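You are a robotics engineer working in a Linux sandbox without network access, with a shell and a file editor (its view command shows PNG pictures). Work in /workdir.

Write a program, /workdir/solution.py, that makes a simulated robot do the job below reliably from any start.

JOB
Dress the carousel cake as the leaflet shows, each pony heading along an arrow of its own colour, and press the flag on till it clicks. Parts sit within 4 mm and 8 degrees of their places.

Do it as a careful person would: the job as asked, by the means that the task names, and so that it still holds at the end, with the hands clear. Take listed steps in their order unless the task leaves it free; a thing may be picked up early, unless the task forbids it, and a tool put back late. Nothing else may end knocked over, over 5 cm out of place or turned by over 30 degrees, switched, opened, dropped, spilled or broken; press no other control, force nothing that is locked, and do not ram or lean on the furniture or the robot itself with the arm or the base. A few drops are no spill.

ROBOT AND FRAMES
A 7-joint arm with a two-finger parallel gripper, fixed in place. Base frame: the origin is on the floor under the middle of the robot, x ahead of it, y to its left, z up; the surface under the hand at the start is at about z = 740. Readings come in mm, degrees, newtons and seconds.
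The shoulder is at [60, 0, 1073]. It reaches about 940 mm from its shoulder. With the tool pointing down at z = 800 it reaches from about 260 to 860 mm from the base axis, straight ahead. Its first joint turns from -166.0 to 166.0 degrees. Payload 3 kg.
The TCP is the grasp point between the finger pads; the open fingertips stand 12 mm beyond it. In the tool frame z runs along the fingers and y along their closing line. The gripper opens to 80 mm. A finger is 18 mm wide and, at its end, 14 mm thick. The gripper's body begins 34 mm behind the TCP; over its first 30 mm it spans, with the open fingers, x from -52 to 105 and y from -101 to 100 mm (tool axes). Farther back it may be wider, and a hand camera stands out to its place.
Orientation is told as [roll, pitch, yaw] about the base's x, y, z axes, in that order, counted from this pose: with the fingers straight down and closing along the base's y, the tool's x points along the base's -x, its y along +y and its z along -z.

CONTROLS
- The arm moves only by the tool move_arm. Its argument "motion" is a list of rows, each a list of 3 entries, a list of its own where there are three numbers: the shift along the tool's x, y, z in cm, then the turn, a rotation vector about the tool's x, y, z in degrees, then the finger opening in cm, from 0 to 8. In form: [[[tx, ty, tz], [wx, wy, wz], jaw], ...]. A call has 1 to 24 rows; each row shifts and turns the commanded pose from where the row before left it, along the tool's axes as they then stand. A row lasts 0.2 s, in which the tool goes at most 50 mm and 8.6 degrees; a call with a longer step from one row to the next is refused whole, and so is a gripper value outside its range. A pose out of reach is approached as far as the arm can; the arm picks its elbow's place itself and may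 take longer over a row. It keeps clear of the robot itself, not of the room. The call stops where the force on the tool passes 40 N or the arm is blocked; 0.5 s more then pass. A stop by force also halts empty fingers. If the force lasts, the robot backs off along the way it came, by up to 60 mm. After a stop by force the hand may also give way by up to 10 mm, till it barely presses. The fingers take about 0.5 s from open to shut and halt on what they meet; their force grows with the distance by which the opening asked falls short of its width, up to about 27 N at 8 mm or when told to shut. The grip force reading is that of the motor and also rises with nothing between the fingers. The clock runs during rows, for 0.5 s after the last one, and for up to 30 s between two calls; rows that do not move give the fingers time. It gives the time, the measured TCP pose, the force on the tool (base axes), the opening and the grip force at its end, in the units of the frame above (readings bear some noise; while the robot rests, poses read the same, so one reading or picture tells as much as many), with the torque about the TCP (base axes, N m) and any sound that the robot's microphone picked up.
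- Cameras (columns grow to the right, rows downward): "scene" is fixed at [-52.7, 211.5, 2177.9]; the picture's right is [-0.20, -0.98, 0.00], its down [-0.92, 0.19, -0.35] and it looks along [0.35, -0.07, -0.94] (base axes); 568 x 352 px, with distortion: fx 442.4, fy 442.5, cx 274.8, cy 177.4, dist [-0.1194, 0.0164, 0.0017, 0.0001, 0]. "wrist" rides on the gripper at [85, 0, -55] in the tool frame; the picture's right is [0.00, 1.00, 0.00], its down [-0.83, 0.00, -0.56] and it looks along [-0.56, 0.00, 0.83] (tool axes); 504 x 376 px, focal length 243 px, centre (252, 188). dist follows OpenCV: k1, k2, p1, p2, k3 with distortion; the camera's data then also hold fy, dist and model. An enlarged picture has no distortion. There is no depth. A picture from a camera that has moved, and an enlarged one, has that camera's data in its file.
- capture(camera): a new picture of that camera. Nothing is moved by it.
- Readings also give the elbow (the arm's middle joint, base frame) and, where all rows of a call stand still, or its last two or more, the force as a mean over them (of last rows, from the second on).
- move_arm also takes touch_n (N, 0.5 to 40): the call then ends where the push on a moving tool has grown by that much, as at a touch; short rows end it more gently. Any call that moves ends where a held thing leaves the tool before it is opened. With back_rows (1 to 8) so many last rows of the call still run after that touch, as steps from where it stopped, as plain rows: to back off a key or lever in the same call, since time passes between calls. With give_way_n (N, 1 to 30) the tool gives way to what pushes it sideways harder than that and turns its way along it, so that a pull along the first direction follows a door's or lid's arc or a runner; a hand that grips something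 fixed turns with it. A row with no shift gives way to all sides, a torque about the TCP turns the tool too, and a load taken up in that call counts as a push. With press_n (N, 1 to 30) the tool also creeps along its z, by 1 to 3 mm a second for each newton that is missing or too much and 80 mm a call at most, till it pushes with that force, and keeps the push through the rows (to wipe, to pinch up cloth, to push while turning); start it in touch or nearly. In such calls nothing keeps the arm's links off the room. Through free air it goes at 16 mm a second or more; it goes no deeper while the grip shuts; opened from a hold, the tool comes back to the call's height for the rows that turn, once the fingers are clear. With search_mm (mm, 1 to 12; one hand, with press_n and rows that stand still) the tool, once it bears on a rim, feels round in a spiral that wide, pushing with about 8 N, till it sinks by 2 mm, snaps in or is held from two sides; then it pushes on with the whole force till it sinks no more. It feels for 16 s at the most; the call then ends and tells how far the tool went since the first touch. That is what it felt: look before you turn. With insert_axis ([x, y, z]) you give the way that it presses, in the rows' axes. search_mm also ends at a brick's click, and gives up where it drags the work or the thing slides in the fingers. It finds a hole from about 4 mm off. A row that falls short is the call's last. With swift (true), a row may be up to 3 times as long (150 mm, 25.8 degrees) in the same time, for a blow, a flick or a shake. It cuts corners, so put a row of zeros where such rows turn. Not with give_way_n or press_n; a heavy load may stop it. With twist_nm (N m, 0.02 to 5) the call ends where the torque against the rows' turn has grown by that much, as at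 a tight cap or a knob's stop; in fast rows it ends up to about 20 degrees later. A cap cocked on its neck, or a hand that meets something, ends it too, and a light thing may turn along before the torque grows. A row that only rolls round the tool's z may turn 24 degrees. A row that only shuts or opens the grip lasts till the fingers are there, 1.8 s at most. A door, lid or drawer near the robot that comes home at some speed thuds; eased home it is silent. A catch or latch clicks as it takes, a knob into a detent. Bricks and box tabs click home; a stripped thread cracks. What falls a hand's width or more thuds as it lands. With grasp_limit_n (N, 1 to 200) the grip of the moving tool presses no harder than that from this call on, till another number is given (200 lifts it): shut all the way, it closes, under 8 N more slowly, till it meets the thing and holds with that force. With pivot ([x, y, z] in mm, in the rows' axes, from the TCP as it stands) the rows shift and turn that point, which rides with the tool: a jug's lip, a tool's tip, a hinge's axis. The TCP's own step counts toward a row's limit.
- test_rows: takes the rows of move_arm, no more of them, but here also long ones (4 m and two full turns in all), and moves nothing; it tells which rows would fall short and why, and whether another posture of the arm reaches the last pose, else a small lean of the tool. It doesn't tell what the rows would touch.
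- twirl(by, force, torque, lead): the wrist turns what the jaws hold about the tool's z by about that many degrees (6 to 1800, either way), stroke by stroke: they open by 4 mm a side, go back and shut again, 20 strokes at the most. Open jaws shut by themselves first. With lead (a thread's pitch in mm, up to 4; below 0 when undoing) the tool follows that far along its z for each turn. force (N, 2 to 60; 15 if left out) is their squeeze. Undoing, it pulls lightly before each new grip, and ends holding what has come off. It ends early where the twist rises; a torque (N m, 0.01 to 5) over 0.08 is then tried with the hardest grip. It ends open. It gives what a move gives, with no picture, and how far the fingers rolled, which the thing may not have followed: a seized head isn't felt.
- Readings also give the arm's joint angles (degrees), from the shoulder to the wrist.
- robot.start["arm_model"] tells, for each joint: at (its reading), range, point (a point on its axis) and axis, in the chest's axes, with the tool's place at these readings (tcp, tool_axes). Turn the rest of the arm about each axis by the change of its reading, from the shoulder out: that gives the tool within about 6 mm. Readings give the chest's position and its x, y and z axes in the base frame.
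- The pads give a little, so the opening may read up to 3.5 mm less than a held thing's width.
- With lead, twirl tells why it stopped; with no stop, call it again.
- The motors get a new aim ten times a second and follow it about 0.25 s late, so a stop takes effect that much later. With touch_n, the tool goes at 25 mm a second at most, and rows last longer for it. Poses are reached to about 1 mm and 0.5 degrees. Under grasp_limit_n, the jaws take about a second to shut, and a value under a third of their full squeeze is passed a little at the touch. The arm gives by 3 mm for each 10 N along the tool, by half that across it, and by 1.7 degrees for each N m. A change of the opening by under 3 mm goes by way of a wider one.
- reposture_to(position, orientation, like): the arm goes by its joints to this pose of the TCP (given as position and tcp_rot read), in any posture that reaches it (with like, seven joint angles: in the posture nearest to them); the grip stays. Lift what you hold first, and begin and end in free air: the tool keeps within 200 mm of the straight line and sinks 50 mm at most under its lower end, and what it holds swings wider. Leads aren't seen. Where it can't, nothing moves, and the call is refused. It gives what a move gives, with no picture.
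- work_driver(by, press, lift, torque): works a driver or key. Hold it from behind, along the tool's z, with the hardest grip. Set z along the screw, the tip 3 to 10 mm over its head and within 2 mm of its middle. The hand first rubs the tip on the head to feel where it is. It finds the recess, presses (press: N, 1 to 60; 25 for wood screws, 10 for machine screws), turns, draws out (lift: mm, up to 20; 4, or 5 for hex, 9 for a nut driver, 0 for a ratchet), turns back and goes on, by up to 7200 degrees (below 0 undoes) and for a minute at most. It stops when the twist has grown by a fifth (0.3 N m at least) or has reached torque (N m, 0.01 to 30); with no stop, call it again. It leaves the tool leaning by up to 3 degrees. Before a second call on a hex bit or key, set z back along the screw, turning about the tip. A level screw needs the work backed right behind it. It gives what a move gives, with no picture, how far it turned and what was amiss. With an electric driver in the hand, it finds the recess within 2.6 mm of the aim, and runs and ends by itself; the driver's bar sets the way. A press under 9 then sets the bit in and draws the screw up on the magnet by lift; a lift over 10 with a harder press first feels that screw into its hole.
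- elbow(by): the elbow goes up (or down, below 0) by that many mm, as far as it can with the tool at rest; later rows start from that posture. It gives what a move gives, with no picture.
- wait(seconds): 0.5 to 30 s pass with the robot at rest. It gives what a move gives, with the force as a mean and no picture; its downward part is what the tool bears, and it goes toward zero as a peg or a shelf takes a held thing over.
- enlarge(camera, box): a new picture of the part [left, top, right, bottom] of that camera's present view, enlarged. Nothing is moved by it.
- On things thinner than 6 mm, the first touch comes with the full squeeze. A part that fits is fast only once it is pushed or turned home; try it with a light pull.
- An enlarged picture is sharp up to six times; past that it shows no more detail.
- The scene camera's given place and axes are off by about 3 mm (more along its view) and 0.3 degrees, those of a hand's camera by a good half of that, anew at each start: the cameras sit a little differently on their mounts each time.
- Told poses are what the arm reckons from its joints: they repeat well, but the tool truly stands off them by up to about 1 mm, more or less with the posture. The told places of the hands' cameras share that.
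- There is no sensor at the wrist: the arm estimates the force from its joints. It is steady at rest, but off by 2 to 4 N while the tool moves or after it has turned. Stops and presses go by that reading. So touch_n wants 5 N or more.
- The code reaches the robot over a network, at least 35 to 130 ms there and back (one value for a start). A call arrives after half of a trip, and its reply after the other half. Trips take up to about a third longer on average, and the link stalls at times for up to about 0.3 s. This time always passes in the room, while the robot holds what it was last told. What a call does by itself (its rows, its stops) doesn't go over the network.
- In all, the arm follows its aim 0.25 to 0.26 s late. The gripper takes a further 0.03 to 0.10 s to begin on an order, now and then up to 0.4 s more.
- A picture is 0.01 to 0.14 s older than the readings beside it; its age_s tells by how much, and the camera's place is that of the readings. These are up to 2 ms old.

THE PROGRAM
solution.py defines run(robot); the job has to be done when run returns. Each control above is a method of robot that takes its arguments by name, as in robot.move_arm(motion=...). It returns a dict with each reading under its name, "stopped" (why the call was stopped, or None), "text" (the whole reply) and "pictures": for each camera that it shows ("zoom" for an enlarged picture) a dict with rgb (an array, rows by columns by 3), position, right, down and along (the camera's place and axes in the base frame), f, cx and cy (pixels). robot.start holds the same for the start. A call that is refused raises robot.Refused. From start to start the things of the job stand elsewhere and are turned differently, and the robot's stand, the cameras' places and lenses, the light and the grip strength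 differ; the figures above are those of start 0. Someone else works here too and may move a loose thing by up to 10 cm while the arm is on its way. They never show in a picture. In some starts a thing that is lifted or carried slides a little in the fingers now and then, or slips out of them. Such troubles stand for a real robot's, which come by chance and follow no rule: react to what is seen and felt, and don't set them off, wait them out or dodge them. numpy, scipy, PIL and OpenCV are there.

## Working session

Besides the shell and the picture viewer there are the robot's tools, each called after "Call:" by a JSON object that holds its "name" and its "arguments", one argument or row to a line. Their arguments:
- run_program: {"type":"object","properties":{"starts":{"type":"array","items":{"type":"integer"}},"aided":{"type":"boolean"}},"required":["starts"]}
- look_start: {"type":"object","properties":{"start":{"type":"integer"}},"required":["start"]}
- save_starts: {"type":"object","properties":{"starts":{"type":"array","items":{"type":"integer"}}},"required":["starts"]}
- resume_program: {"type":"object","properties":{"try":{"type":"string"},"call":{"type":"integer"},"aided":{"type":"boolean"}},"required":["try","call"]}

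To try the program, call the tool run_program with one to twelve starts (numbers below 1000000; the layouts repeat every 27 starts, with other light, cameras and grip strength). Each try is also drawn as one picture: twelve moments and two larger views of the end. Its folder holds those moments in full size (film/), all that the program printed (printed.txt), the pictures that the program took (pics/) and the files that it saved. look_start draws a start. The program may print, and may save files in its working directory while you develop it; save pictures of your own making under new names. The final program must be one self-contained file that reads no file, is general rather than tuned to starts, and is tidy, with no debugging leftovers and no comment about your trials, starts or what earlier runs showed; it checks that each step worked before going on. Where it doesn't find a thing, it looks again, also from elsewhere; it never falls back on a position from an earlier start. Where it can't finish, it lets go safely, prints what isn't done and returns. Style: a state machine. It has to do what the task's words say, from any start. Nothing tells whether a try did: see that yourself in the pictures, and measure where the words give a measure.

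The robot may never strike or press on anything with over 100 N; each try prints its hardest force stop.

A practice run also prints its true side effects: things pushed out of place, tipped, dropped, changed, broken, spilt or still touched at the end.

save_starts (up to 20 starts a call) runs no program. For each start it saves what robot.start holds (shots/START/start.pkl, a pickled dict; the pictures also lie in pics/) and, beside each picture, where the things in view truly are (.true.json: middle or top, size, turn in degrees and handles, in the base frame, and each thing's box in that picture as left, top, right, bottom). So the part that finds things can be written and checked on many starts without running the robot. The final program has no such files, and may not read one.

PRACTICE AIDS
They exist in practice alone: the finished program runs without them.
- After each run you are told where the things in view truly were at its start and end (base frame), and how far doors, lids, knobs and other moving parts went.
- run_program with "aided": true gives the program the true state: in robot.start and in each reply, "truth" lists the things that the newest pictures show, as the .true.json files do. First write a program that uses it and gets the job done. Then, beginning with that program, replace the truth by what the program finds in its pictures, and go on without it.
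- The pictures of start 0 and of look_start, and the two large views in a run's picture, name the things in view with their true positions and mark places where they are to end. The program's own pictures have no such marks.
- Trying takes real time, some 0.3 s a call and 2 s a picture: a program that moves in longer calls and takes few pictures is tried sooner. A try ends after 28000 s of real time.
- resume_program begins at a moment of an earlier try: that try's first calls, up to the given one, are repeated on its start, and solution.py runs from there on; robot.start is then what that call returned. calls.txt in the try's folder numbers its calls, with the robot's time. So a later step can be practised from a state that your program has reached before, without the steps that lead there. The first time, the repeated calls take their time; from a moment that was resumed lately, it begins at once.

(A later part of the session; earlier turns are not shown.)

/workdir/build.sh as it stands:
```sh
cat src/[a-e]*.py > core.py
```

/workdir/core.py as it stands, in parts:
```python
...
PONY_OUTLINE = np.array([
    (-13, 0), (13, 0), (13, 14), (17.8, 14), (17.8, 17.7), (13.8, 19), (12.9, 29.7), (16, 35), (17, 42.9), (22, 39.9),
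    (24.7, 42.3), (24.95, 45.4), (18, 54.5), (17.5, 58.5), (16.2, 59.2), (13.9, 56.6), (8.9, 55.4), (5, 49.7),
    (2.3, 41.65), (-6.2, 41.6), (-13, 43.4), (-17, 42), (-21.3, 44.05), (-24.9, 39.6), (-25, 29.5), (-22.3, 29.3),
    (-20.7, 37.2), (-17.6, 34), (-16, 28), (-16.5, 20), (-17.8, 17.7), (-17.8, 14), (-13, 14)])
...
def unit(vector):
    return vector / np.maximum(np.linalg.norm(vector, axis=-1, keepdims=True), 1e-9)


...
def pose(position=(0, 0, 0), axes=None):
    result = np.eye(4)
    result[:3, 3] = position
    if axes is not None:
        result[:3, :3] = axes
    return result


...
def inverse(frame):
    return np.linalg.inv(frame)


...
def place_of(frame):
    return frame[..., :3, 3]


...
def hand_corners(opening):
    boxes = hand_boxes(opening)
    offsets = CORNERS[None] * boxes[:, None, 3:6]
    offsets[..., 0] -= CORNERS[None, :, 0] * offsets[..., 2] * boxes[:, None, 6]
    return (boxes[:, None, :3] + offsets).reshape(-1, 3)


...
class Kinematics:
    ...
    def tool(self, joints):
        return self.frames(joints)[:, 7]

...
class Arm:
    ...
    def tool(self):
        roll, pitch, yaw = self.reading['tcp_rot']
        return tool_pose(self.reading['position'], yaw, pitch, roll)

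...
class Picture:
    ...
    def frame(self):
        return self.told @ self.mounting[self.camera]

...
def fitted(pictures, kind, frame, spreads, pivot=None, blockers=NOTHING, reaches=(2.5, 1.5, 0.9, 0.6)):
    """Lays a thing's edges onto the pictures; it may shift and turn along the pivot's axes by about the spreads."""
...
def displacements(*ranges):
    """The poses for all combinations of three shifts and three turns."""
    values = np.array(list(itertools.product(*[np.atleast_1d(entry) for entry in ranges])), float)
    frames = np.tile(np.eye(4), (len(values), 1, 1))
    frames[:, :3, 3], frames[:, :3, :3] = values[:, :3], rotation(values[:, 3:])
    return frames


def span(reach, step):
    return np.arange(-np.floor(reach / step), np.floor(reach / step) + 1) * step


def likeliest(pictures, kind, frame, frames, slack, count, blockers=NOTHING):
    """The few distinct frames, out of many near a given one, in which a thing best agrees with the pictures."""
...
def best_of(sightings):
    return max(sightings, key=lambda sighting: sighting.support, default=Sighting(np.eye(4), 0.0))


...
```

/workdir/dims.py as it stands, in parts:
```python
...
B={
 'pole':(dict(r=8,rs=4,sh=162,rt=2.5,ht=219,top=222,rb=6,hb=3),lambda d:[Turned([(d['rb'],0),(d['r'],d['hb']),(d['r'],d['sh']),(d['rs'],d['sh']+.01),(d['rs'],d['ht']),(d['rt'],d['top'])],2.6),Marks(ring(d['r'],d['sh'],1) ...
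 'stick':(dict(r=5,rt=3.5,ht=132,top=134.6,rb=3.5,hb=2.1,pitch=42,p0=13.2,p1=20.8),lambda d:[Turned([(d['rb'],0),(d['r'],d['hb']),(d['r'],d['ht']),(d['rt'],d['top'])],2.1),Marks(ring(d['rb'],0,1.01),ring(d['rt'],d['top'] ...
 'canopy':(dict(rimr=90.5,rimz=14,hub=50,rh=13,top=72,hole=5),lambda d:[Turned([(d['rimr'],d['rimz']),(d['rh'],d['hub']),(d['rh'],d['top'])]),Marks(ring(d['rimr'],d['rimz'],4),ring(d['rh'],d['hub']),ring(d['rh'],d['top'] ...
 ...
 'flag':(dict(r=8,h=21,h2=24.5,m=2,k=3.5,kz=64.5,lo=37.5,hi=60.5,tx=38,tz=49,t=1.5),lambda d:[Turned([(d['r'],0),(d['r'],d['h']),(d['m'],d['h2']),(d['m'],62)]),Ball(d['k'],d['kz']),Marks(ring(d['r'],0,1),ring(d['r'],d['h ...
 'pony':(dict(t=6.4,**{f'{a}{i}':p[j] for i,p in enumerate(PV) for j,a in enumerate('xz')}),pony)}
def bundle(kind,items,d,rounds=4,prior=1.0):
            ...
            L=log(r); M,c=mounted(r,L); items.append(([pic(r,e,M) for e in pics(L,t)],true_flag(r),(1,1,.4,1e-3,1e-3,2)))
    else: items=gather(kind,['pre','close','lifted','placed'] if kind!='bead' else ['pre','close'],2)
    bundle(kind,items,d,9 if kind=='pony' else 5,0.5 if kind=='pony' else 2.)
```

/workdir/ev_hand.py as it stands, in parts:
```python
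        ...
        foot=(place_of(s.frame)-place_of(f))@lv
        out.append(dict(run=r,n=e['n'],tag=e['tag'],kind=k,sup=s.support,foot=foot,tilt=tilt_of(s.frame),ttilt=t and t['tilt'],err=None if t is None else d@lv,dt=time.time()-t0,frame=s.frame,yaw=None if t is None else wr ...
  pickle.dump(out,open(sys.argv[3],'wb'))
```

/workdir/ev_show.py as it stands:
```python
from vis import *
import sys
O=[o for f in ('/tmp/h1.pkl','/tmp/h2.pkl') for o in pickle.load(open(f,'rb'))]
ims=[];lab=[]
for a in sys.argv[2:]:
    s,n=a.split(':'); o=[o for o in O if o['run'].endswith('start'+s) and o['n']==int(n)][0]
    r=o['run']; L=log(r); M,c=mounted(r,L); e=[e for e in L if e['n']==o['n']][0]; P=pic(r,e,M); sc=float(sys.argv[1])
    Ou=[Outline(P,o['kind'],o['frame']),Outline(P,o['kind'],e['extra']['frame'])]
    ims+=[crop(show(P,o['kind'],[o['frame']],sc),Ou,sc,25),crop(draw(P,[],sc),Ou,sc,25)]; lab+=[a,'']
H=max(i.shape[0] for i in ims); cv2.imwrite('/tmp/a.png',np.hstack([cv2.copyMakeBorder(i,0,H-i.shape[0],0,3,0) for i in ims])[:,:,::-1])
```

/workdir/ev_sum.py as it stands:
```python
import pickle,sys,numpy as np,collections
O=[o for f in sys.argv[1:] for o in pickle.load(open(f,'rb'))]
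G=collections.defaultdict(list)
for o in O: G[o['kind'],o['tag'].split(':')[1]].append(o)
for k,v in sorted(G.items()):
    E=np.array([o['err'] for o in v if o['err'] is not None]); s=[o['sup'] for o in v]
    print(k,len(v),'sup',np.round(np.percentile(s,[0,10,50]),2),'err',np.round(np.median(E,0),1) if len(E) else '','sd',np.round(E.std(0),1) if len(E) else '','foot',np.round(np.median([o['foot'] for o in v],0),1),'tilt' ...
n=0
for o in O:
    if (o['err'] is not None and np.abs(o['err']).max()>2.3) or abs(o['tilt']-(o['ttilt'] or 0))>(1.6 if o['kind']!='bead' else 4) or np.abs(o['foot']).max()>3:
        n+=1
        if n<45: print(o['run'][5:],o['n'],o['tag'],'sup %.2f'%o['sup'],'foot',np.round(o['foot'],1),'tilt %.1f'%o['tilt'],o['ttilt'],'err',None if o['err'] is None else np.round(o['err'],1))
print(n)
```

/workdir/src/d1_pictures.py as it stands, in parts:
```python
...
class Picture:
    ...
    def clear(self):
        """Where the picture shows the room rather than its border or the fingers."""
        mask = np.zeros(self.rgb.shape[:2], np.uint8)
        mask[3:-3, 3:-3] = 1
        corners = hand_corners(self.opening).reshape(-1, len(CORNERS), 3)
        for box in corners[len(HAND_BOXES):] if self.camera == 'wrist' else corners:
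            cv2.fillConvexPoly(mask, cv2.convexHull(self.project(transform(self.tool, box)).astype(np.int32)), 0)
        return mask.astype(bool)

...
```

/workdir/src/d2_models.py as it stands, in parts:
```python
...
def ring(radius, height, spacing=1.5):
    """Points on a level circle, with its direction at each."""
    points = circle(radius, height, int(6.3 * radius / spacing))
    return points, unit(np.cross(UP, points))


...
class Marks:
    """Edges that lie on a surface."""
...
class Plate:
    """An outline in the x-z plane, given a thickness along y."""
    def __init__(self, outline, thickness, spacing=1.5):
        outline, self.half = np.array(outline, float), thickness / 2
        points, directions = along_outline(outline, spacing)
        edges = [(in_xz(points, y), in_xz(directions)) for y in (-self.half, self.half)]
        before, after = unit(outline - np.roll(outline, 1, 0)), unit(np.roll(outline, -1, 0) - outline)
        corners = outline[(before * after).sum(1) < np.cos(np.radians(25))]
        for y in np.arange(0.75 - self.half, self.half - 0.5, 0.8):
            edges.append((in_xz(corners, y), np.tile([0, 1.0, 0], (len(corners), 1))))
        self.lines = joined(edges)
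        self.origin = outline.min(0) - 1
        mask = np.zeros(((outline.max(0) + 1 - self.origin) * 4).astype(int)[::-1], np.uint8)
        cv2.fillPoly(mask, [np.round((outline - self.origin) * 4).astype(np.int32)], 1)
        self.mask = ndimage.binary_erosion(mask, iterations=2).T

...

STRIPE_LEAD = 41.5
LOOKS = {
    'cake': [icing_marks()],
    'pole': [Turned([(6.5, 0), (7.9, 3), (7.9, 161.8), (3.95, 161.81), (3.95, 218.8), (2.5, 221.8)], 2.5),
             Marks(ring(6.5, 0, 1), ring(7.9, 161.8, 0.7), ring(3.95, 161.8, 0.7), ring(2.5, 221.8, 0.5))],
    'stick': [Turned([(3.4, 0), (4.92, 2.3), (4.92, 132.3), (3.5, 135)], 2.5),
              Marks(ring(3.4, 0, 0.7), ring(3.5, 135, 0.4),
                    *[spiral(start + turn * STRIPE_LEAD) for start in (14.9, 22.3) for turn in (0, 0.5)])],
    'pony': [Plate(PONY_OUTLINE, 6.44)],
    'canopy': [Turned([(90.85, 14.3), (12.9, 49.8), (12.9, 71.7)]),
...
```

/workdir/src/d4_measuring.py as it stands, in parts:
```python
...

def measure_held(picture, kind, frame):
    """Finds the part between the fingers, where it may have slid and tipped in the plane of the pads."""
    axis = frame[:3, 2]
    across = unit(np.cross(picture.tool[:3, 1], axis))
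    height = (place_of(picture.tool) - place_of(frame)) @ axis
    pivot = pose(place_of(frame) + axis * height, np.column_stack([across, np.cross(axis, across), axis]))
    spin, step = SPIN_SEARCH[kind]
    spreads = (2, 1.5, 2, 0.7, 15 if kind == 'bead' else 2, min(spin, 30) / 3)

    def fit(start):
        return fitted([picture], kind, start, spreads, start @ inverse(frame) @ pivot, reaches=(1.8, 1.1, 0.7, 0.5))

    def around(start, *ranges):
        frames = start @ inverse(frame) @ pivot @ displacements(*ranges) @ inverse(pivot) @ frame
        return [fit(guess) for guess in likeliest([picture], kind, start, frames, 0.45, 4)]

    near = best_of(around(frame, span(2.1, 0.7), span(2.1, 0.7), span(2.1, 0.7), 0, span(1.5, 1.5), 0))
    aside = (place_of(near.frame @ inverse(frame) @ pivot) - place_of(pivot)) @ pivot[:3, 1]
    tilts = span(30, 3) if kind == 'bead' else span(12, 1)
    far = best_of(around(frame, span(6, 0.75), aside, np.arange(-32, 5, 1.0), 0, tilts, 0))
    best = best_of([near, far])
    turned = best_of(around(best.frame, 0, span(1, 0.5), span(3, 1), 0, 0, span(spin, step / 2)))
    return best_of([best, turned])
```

View /tmp/a.png

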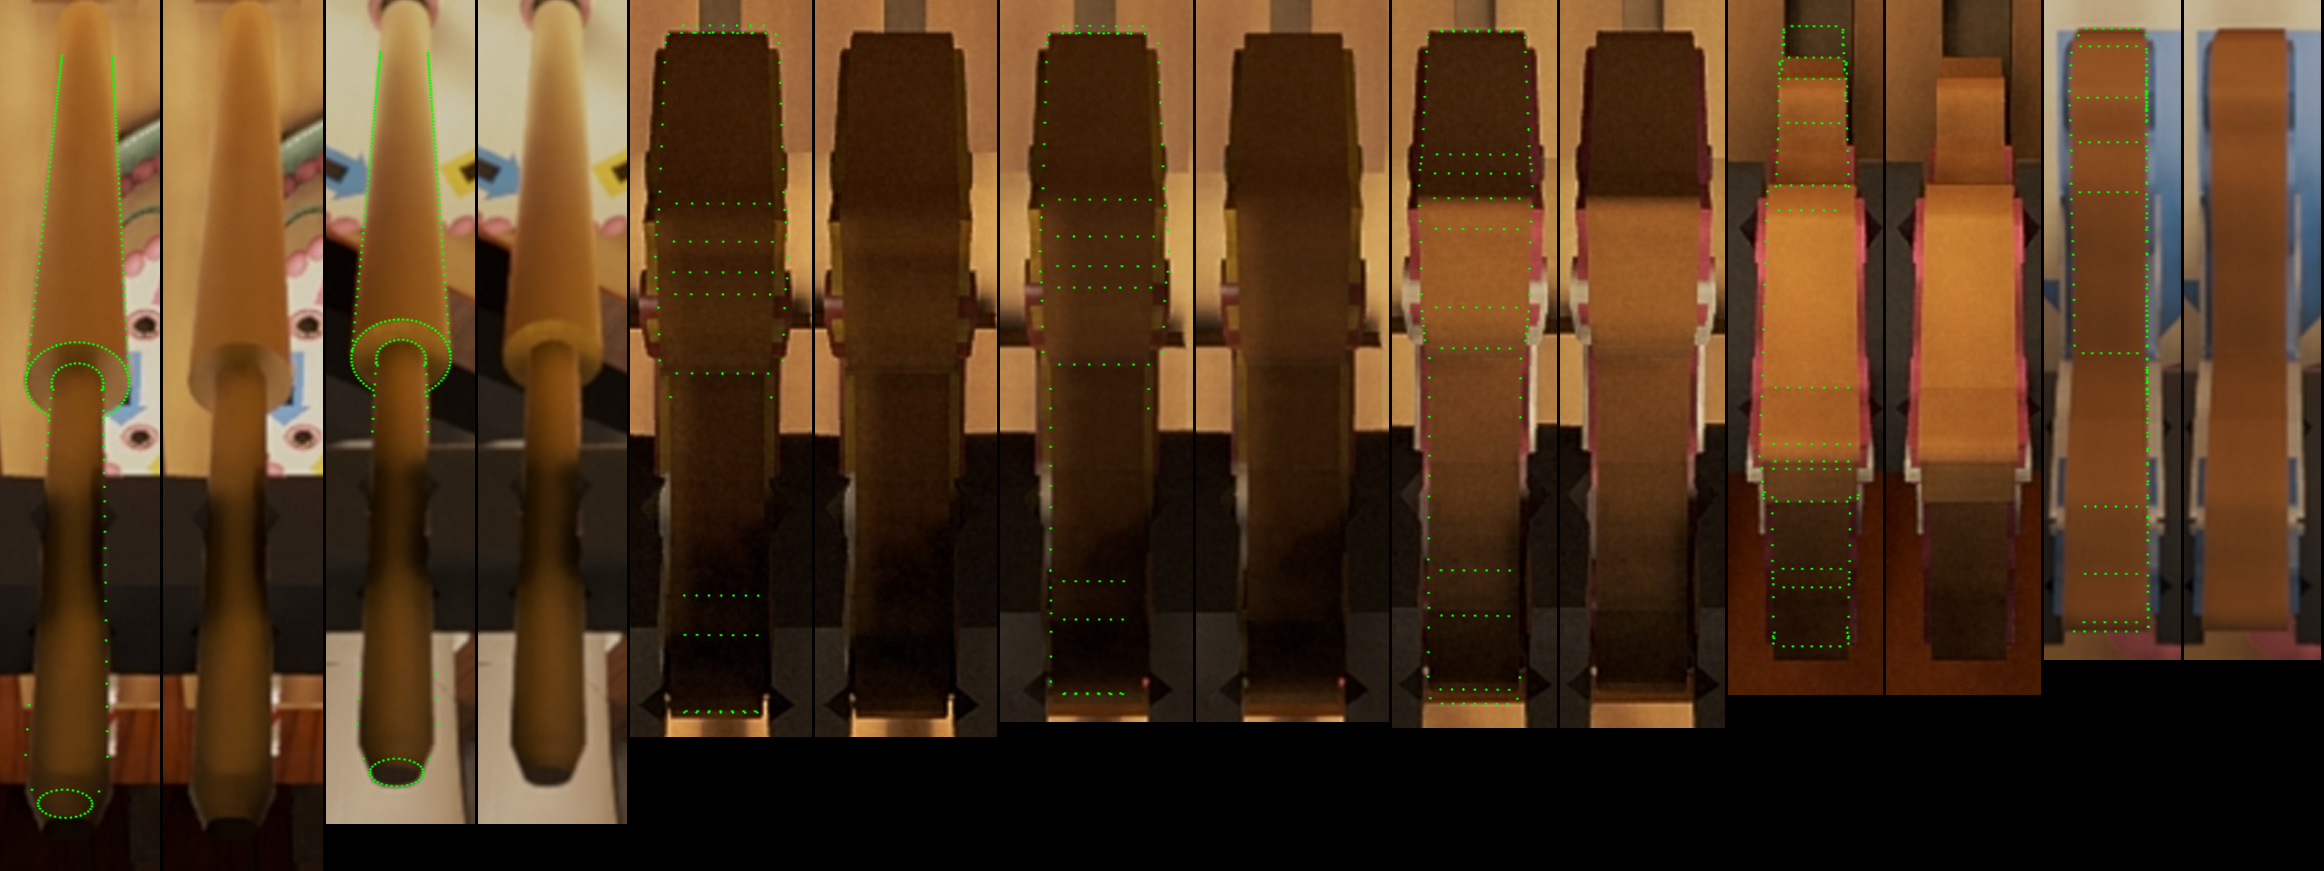

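```bash
cd /workdir; python3 - <<'E'
p='src/d2_models.py'; s=open(p).read()
s=s.replace("for y in np.arange(0.75 - self.half, self.half - 0.5, 0.8):","for y in np.linspace(0.35 - self.half, self.half - 0.35, int(thickness / 0.55)):")
s=s.replace("Marks(ring(6.5, 0, 1), ring(7.9, 161.8, 0.7)","Marks(ring(7.9, 3, 0.6), ring(7.9, 161.8, 0.7)").replace("Marks(ring(3.4, 0, 0.7), ring(3.5, 135, 0.4),","Marks(ring(4.92, 2.3, 0.5), ring(3.5, 135, 0.3),")
s=s.replace("    'pony': [Plate(PONY_OUTLINE, 6.44)],","    'pony': [Plate(PONY_OUTLINE, 6.44, 2.5), Plate(PONY_ICING, 7.9, 2.5), Plate(SADDLE, 8.8), Plate(MANE, 9.0)],")
s=s.replace("STRIPE_LEAD = 41.5\n",'''STRIPE_LEAD = 41.5
PONY_ICING = [
    (-15.8, 19), (-10.9, 19), (-10, 29.5), (-2, 27.7), (6.8, 28.5), (8, 19), (12.9, 19), (12, 29.9), (15.2, 35.2),
    (16.3, 43.8), (21.9, 40.9), (24, 42.4), (24, 45.3), (17.1, 54.2), (16.5, 58), (14.3, 55.6), (9.5, 54.7), (5.8, 49.4),
    (3, 40.9), (-6.2, 40.75), (-13, 42.55), (-17, 41.1), (-21.1, 43.1), (-24.1, 39.2), (-24.1, 29.9), (-22.5, 30.3),
    (-21.2, 38), (-16.9, 34.3), (-15.1, 28)]
SADDLE = [(-11.5, 40.2), (-10.5, 36.6), (-7.7, 33.8), (-4, 32.9), (-0.3, 33.8), (2.5, 36.6), (3.5, 40.2)]
MANE = [(2.9, 42), (3.9, 40.4), (5.7, 41), (8.5, 48), (12.4, 52.8), (11.9, 54.6), (9.9, 54.7), (5.5, 49.4)]
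''')
open(p,'w').write(s)
p='src/d1_pictures.py'; s=open(p).read()
s=s.replace("hand_corners(self.opening).reshape","hand_corners(self.opening + 5).reshape")
open(p,'w').write(s)
s=open('dims.py').read()
s=s.replace(" 'pony':(dict(t=6.4,"," 'pony':(dict(t=6.44,ti=7.9,ts=8.8,tm=9.0,sz=0,mx=0,s0=0,s1=0,iz=0),lambda d:[Plate(PONY_OUTLINE,d['t'],2.5),Plate(np.array(PONY_ICING)+[0,d['iz']],d['ti'],2.5),Plate([(x+(d['s0'] if x<-4 else d['s1']),z+d['sz']) for x,z in SADDLE],d['ts']),Plate(np.array(MANE)+[d['mx'],0],d['tm'])]),\n 'pony0':(dict(t=6.4,")
s=s.replace("9 if kind=='pony'","4 if kind=='pony'").replace("r=8,rs=4,sh=162,rt=2.5,ht=219,top=222,rb=6,hb=3","r=7.9,rs=3.95,sh=161.8,rt=2.5,ht=218.8,top=221.8,rb=6,hb=3").replace("ring(d['rb'],0,1))]","ring(d['r'],d['hb'],.6))]").replace("Marks(ring(d['rb'],0,1.01)","Marks(ring(d['r'],d['hb'],.51)").replace("pitch=42,p0=13.2,p1=20.8","pitch=41.5,p0=14.9,p1=22.3").replace("ht=132,top=134.6","ht=132.3,top=135")
s=s.replace("['pre','close','lifted','placed'] if","['pre','close','lifted','above','hover','placed'] if")
open('dims.py','w').write(s)
E
sh build.sh; export OMP_NUM_THREADS=1; ( (python3 dims.py stick 2>&1 | tail -3; python3 dims.py pole 2>&1 | tail -3) > /tmp/o1 & python3 dims.py pony 2>&1| tail -6 > /tmp/o2; wait); cat /tmp/o1 /tmp/o2
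```

```text
4 med 0.449
{'r': 4.93, 'rt': 3.47, 'ht': 132.39, 'top': 135.49, 'rb': 3.51, 'hb': 1.47, 'pitch': 41.51, 'p0': 15.2, 'p1': 22.58}
sd [0.01 0.02 0.19 0.09 1.93 0.26 0.05 0.21 0.2 ]
4 med 0.307
{'r': 7.9, 'rs': 3.95, 'sh': 161.67, 'rt': 2.46, 'ht': 218.72, 'top': 221.68, 'rb': 6.0, 'hb': 1.49}
sd [0.02 0.02 0.19 0.03 0.27 0.11 2.   0.44]
0 med 0.597
1 med 0.573
2 med 0.519
3 med 0.516
{'t': 6.44, 'ti': 7.86, 'ts': 8.8, 'tm': 8.74, 'sz': 0.04, 'mx': 0.04, 's0': -0.01, 's1': 0.03, 'iz': 0.08}
sd [0.01 0.01 0.02 0.02 0.04 0.02 0.05 0.06 0.02]
```

```bash
cd /workdir; python3 - <<'E'
p='src/d2_models.py'; s=open(p).read()
s=s.replace("(6.5, 0), (7.9, 3)","(6.5, 0), (7.9, 1.5)").replace("ring(7.9, 3, 0.6)","ring(7.9, 1.5, 0.5)").replace("(4.92, 2.3)","(4.92, 1.5)").replace("ring(4.92, 2.3, 0.5)","ring(4.92, 1.5, 0.4)").replace("(3.5, 135)","(3.5, 135.3)").replace("ring(3.5, 135, 0.3)","ring(3.5, 135.3, 0.3)").replace("(14.9, 22.3)","(15.1, 22.5)").replace("Plate(MANE, 9.0)","Plate(MANE, 8.8)")
open(p,'w').write(s)
p='src/d4_measuring.py'; s=open(p).read()
i=s.index("def measure_held")
s=s[:i]+'''def measure_held(picture, kind, frame):
    """Finds the part between the fingers, where it may have slid and tipped in the plane of the pads."""
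    axis = frame[:3, 2]
    across = unit(np.cross(picture.tool[:3, 1], axis))
    height = (place_of(picture.tool) - place_of(frame)) @ axis
    pivot = pose(place_of(frame) + axis * height, np.column_stack([across, np.cross(axis, across), axis]))
    from_pivot = inverse(pivot) @ frame
    tilt, spin = {'bead': (30, 0), 'flag': (12, 18), 'canopy': (8, 14)}.get(kind, (12, 0))

    def around(start, spreads, *ranges):
        frames = start @ inverse(from_pivot) @ displacements(*ranges) @ from_pivot
        return best_of(fitted([picture], kind, guess, spreads, guess @ inverse(from_pivot), reaches=(1.0, 0.6, 0.4))
                       for guess in likeliest([picture], kind, start, frames, 0.3, 5))

    still = around(frame, (0.4, 1, 0.3, 0.5, 0.15, 1), span(1.2, 0.4), span(2.4, 0.3), span(0.8, 0.4), 0, 0, span(spin, 2))
    loose = (2, 1, 2, 0.5, tilt / 5, 2)
    slid = around(still.frame, loose, span(6, 0.5), 0, np.arange(-32, 4, 0.7), 0, span(tilt, tilt / 12), 0)
    slid = best_of([slid, around(still.frame, loose, span(2, 0.4), 0, span(2, 0.4), 0, span(tilt / 4, tilt / 16), 0)])
    slid = best_of([slid, around(slid.frame, loose, 0, span(0.9, 0.3), span(1, 0.5), 0, 0, span(spin, 1))])
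    slid.still = still
    return slid
'''
open(p,'w').write(s)
s=open('ev_hand.py').read()
s=s.replace("out.append(dict(","out.append(dict(still=getattr(s,'still',s).support,sframe=getattr(s,'still',s).frame,")
open('ev_hand.py','w').write(s)
s=open('ev_sum.py').read()
s=s.replace("'sup %.2f'%o['sup']","'sup %.2f/%.2f'%(o['sup'],o['still'])").replace("np.abs(o['foot']).max()>3:","np.abs(o['foot']).max()>3 or o['sup']-o['still']>0.06:").replace("n<45","n<70")
open('ev_sum.py','w').write(s)
E
sh build.sh; export OMP_NUM_THREADS=1 MALLOC_TRIM_THRESHOLD_=1000000000 MALLOC_MMAP_THRESHOLD_=1000000000; time (python3 ev_hand.py '013_start1*' ':(lifted|above)' /tmp/h1.pkl & python3 ev_hand.py '01[23]_start[2-9]*' ':(lifted|above)' /tmp/h2.pkl; wait); python3 ev_sum.py /tmp/h1.pkl /tmp/h2.pkl
```

```text
('bead', 'above') 14 sup [0.4  0.48 0.72] err [-0.2  0.3  1. ] sd [2.2 1.  5.2] foot [ 0.3 -0.3 -0.8] tilt [ 0.7 19. ] dt 1.0
('bead', 'lifted') 15 sup [0.31 0.43 0.75] err [0.1 0.4 0.6] sd [1.6 0.9 1.9] foot [ 0.  -0.2 -0.2] tilt [ 0.6 23.3] dt 1.3
('canopy', 'above') 12 sup [0.69 0.72 0.75] err [0.  0.2 0.5] sd [0.5 0.5 0.5] foot [-0.1 -0.1 -0.6] tilt [0.3 0.5] dt 1.5
('canopy', 'lifted') 12 sup [0.7  0.71 0.75] err [ 0.2 -0.2  0. ] sd [0.5 0.7 0.6] foot [-0.2  0.2 -0.2] tilt [0.2 0.4] dt 1.5
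('flag', 'above') 3 sup [0.63 0.64 0.69] err [0.3 1.3 0.7] sd [0. 0. 0.] foot [-0.5 -0.  -0.1] tilt [0.2 0.4] dt 1.4
('flag', 'lifted') 3 sup [0.6  0.62 0.69] err [-0.7  0.3  0.9] sd [0.3 0.5 0.9] foot [0.1 0.1 0. ] tilt [0.3 0.6] dt 1.5
('pole', 'above') 12 sup [0.58 0.63 0.71] err [-0.1 -0.1  0.1] sd [0.6 0.6 0.5] foot [-0.1  0.3 -0.3] tilt [0.2 0.4] dt 1.2
('pole', 'lifted') 12 sup [0.55 0.57 0.68] err [0.2 0.1 0.3] sd [0.7 0.6 0.7] foot [0.2 0.4 0. ] tilt [0.2 0.3] dt 1.4
('pony', 'above') 83 sup [0.37 0.42 0.48] err [ 0.1  0.1 -0.2] sd [0.7 0.7 0.8] foot [0.1 0.  0.2] tilt [0.6 1.5] dt 1.5
('pony', 'lifted') 83 sup [0.38 0.41 0.51] err [-0.2  0.  -0. ] sd [0.7 0.7 0.6] foot [ 0.2  0.1 -0. ] tilt [0.5 1.3] dt 1.5
('stick', 'above') 71 sup [0.45 0.51 0.56] err [0.1 0.1 2.9] sd [1.6 0.7 6.8] foot [-0.3  0.  -2.9] tilt [0.5 1.8] dt 1.1
('stick', 'lifted') 71 sup [0.49 0.52 0.6 ] err [0.3 0.3 0.3] sd [1.4 0.7 3.4] foot [-0.2 -0.2 -0. ] tilt [0.4 1. ] dt 1.1
013_start1 44 bead:lifted sup 0.75/0.63 foot [ 1.  -0.5 -1.4] tilt 1.7 1 err [-0.8  0.1  2. ]
013_start1 186 pony4:lifted sup 0.48/0.39 foot [-0.3 -0.4 -0.9] tilt 0.5 0 err [0.8 0.1 0.5]
013_start1 215 pony3:above sup 0.43/0.37 foot [-0.5 -0.5  0.1] tilt 0.9 1 err [ 0.1  1.3 -0.9]
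013_start1 233 stick7:lifted sup 0.54/0.43 foot [-0.7 -0.2 -4.8] tilt 0.0 0 err [0.4 0.4 4.4]
013_start1 237 stick7:above sup 0.46/0.36 foot [-1.2 -0.5 -3. ] tilt 0.5 0 err [2.1 0.7 3.5]
013_start1 254 stick8:lifted sup 0.55/0.41 foot [-0.5 -0.7 -4.6] tilt 0.3 0 err [0.8 0.8 5. ]
013_start1 258 stick8:above sup 0.45/0.37 foot [  0.4  -1.1 -28.3] tilt 0.8 0 err [-1.6  1.3 28.2]
013_start1 298 stick10:lifted sup 0.61/0.49 foot [ -0.2  -1.  -18.4] tilt 0.4 0 err [0.6 1.  0.4]
013_start1 303 stick10:above sup 0.60/0.47 foot [ -0.2  -0.6 -21. ] tilt 0.8 0 err [-1.3  0.6  2.4]
013_start1 321 stick11:lifted sup 0.52/0.48 foot [-0.8  0.2  4.8] tilt 0.4 0 err [ 0.5  0.3 -5.5]
013_start1 327 stick11:above sup 0.52/0.43 foot [ -0.    0.1 -17.8] tilt 0.7 0 err [-0.5  0.5 17.8]
013_start1 346 stick12:lifted sup 0.59/0.55 foot [ 2.7  0.3 -4.3] tilt 1.8 0 err [-5.1  0.3  4. ]
013_start10 69 pony1:above sup 0.48/0.34 foot [ 2.6  0.5 -2.1] tilt 4.4 5 err [-0.3 -0.9 -0.2]
013_start10 164 pony3:above sup 0.48/0.32 foot [ 1.5 -0.  -3.2] tilt 3.1 4 err [ 0.9 -0.4  1.4]
013_start10 205 pony4:lifted sup 0.48/0.27 foot [  1.5  -0.1 -15.8] tilt 3.2 3 err [ 0.4  0.6 -0.8]
013_start10 211 pony4:above sup 0.37/0.23 foot [ -1.4   0.4 -14.2] tilt 0.7 3 err [ 1.1 -0.3 -2.4]
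013_start10 230 stick7:lifted sup 0.59/0.47 foot [-0.8  0.3 -3.4] tilt 0.1 0 err [ 0.8 -1.   3.1]
013_start10 234 stick7:above sup 0.52/0.44 foot [-0.8  0.8 -3.5] tilt 0.3 0 err [ 0.2 -1.   3. ]
013_start10 251 stick8:lifted sup 0.64/0.49 foot [ 0.3 -0.3  1.8] tilt 0.4 0 err [-0.4 -0.2 -1.6]
013_start10 255 stick8:above sup 0.62/0.48 foot [0.  0.7 2.7] tilt 0.1 0 err [-0.1  0.2 -2.4]
013_start10 273 stick9:lifted sup 0.61/0.56 foot [ 0.8 -0.9 -2.8] tilt 1.7 0 err [-2.9  0.2  2.7]
013_start10 279 stick9:above sup 0.60/0.54 foot [ 0.5 -0.7 -2.9] tilt 1.8 0 err [-3.2 -0.5  3.6]
013_start10 319 stick11:lifted sup 0.64/0.46 foot [0.6 0.  2.4] tilt 0.4 0 err [-0.8 -0.2 -2.3]
013_start10 325 stick11:above sup 0.56/0.43 foot [0.3 0.7 2.4] tilt 0.4 0 err [-0.9 -0.4 -2.3]
013_start10 343 stick12:lifted sup 0.52/0.47 foot [-0.2 -0.5  5.2] tilt 1.0 0 err [-0.6  0.3 -4.6]
013_start10 348 stick12:above sup 0.51/0.45 foot [-0.3 -1.3  4.5] tilt 0.4 0 err [-0.9 -0.5 -5.1]
013_start14 86 pony6:lifted sup 0.53/0.45 foot [ 1.3 -0.  -0.2] tilt 0.5 1 err [-1.6 -0.5 -0.2]
013_start14 93 pony6:above sup 0.50/0.36 foot [ 1.9 -0.1 -0.3] tilt 0.4 1 err [-0.9  0.1  0.3]
013_start14 136 pony2:lifted sup 0.57/0.36 foot [ 1.7 -0.2  0.9] tilt 0.5 1 err [-1.6  0.1 -0. ]
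013_start14 141 pony2:above sup 0.49/0.37 foot [0.7 0.2 1.3] tilt 0.7 1 err [-0.7 -0.  -0.8]
013_start14 225 stick8:lifted sup 0.55/0.40 foot [ 0.2  0.3 -3.1] tilt 0.3 0 err [ 0.1 -0.3  3.5]
013_start14 229 stick8:above sup 0.52/0.43 foot [ 0.5  0.  -4.9] tilt 0.6 0 err [-1.2 -0.5  4.7]
013_start14 247 stick9:lifted sup 0.66/0.52 foot [ 1.4  0.6 -2.7] tilt 1.9 0 err [-3.4  0.   2.4]
013_start14 253 stick9:above sup 0.63/0.54 foot [ 1.3 -0.5 -3.6] tilt 2.2 0 err [-3.9 -0.5  3.1]
013_start14 293 stick11:lifted sup 0.56/0.52 foot [-0.2 -0.3  5.9] tilt 0.3 0 err [ 0.1  0.3 -5.9]
013_start14 299 stick11:above sup 0.56/0.41 foot [-0.   0.2  4.3] tilt 1.2 0 err [-1. -0. -5.]
013_start14 318 stick12:lifted sup 0.59/0.54 foot [ 1.3  0.4 -2.6] tilt 1.5 0 err [-2.5  0.1  2.7]
013_start14 323 stick12:above sup 0.55/0.46 foot [ 1.4  0.1 -3. ] tilt 1.9 0 err [-3.2 -0.1  3.1]
013_start14 367 bead:lifted sup 0.50/0.26 foot [-7.1 -1.   4.1] tilt 13.4 2 err [ 5.5  1.1 -2.4]
013_start14 374 bead:above sup 0.40/0.25 foot [-10.6  -1.2 -18.4] tilt 26.6 2 err [ 7.2  1.5 20.6]
013_start15 163 pony3:lifted sup 0.43/0.34 foot [-1.4 -0.8  1.3] tilt 0.8 1 err [ 1.   0.9 -1. ]
013_start15 170 pony3:above sup 0.41/0.45 foot [-1.  -0.2  2.3] tilt 0.2 0 err [ 0.9 -0.3 -2.3]
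013_start15 190 pony4:lifted sup 0.40/0.41 foot [ 2.   0.3 -0.8] tilt 2.1 0 err [-0.6  0.9  1.2]
013_start15 195 pony4:above sup 0.45/0.43 foot [-0.1  0.3  0.6] tilt 1.7 0 err [-0.2 -0.6 -1.9]
013_start15 237 stick7:lifted sup 0.55/0.46 foot [-1.8  0.8 -2.1] tilt 0.3 0 err [ 1.9 -1.2  2.4]
013_start15 241 stick7:above sup 0.54/0.42 foot [-1.8  0.8 -3.1] tilt 0.2 0 err [ 0.9 -0.8  3.6]
013_start15 258 stick8:lifted sup 0.65/0.55 foot [ 0.3 -0.4  2.4] tilt 0.3 0 err [-0.2 -0.5 -2.1]
013_start15 324 stick11:lifted sup 0.55/0.48 foot [-0.4  0.1  6.3] tilt 0.4 0 err [-1.1 -0.3 -6.4]
013_start15 330 stick11:above sup 0.53/0.43 foot [  0.    0.7 -15.7] tilt 1.1 0 err [-0.9 -0.6 15.7]
013_start15 349 stick12:lifted sup 0.56/0.50 foot [-1.5 -0.1  2.4] tilt 0.4 0 err [ 1.   0.4 -1.9]
013_start15 397 bead:lifted sup 0.46/0.26 foot [-1.6 -0.6  3.5] tilt 14.7 1 err [-0.5  0.7 -0.8]
013_start15 404 bead:above sup 0.71/0.28 foot [ 1.1 -0.3  1.6] tilt 0.9 1 err [-0.2 -0.4 -0.3]
013_start18 177 pony2:above sup 0.43/0.40 foot [ 1.2 -0.1  0.5] tilt 4.1 0 err [ 0.6  0.1 -0.5]
013_start18 287 stick8:lifted sup 0.65/0.55 foot [-1.6 -0.7  2.1] tilt 0.2 0 err [ 0.9  0.8 -2.1]
013_start18 309 stick9:lifted sup 0.55/0.40 foot [ 0.1 -0.9 -3.1] tilt 0.4 0 err [0.9 0.6 2.9]
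013_start18 315 stick9:above sup 0.52/0.46 foot [-3.4  0.9 -9.3] tilt 4.2 0 err [-1.6  0.1  8.7]
013_start18 332 stick10:lifted sup 0.57/0.43 foot [ 0.6 -0.7 -3.6] tilt 0.3 0 err [0.4 1.  3.5]
013_start18 337 stick10:above sup 0.53/0.45 foot [ 0.  -0.  -3.5] tilt 0.2 0 err [0.5 0.5 3.7]
013_start18 354 stick11:lifted sup 0.63/0.53 foot [-0.9  0.1  2. ] tilt 0.3 0 err [ 1.1 -0.1 -1.5]
013_start18 360 stick11:above sup 0.56/0.51 foot [ 1.3 -0.3 -3.6] tilt 1.8 0 err [-3.1 -0.2  3.8]
013_start18 378 stick12:lifted sup 0.51/0.46 foot [ 0.2 -0.1  4.8] tilt 0.7 0 err [-0.9 -0.4 -5.2]
013_start18 383 stick12:above sup 0.54/0.44 foot [ -0.6   0.5 -14.5] tilt 0.1 0 err [ 0.2 -0.9 14.7]
013_start18 424 bead:lifted sup 0.31/0.22 foot [-10.2  -1.6   4.5] tilt 30.4 0 err [ 2.   1.1 -3.6]
013_start19 66 bead:lifted sup 0.78/0.67 foot [-0.8  0.2 -0.2] tilt 0.3 1 err [0.1 0.7 0.7]
013_start19 71 bead:above sup 0.41/0.14 foot [-10.8   1.7  -4.5] tilt 34.0 1 err [ 3.6 -1.6  2.8]
013_start19 209 pony4:lifted sup 0.45/0.37 foot [1.6 0.5 1. ] tilt 1.9 1 err [-0.7 -0.5 -0.9]
013_start19 214 pony4:above sup 0.48/0.41 foot [-1.1  0.7  0.3] tilt 0.7 1 err [ 0.7 -0.2 -0.7]
013_start19 233 pony2:lifted sup 0.42/0.40 foot [ 2.3  0.3 -0.2] tilt 1.8 0 err [-1.3 -0.8  0.8]
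013_start19 238 pony2:above sup 0.40/0.38 foot [1.7 0.5 0.3] tilt 4.4 0 err [ 1.  -0.3 -0.9]
141
real	4m19.465s
user	8m27.986s
sys	0m5.670s
```

```bash
cd /workdir; OMP_NUM_THREADS=1 python3 ev_show.py 3 15:190 18:177 19:238 14:136 10:211 19:233
```

```text
(no output)
```

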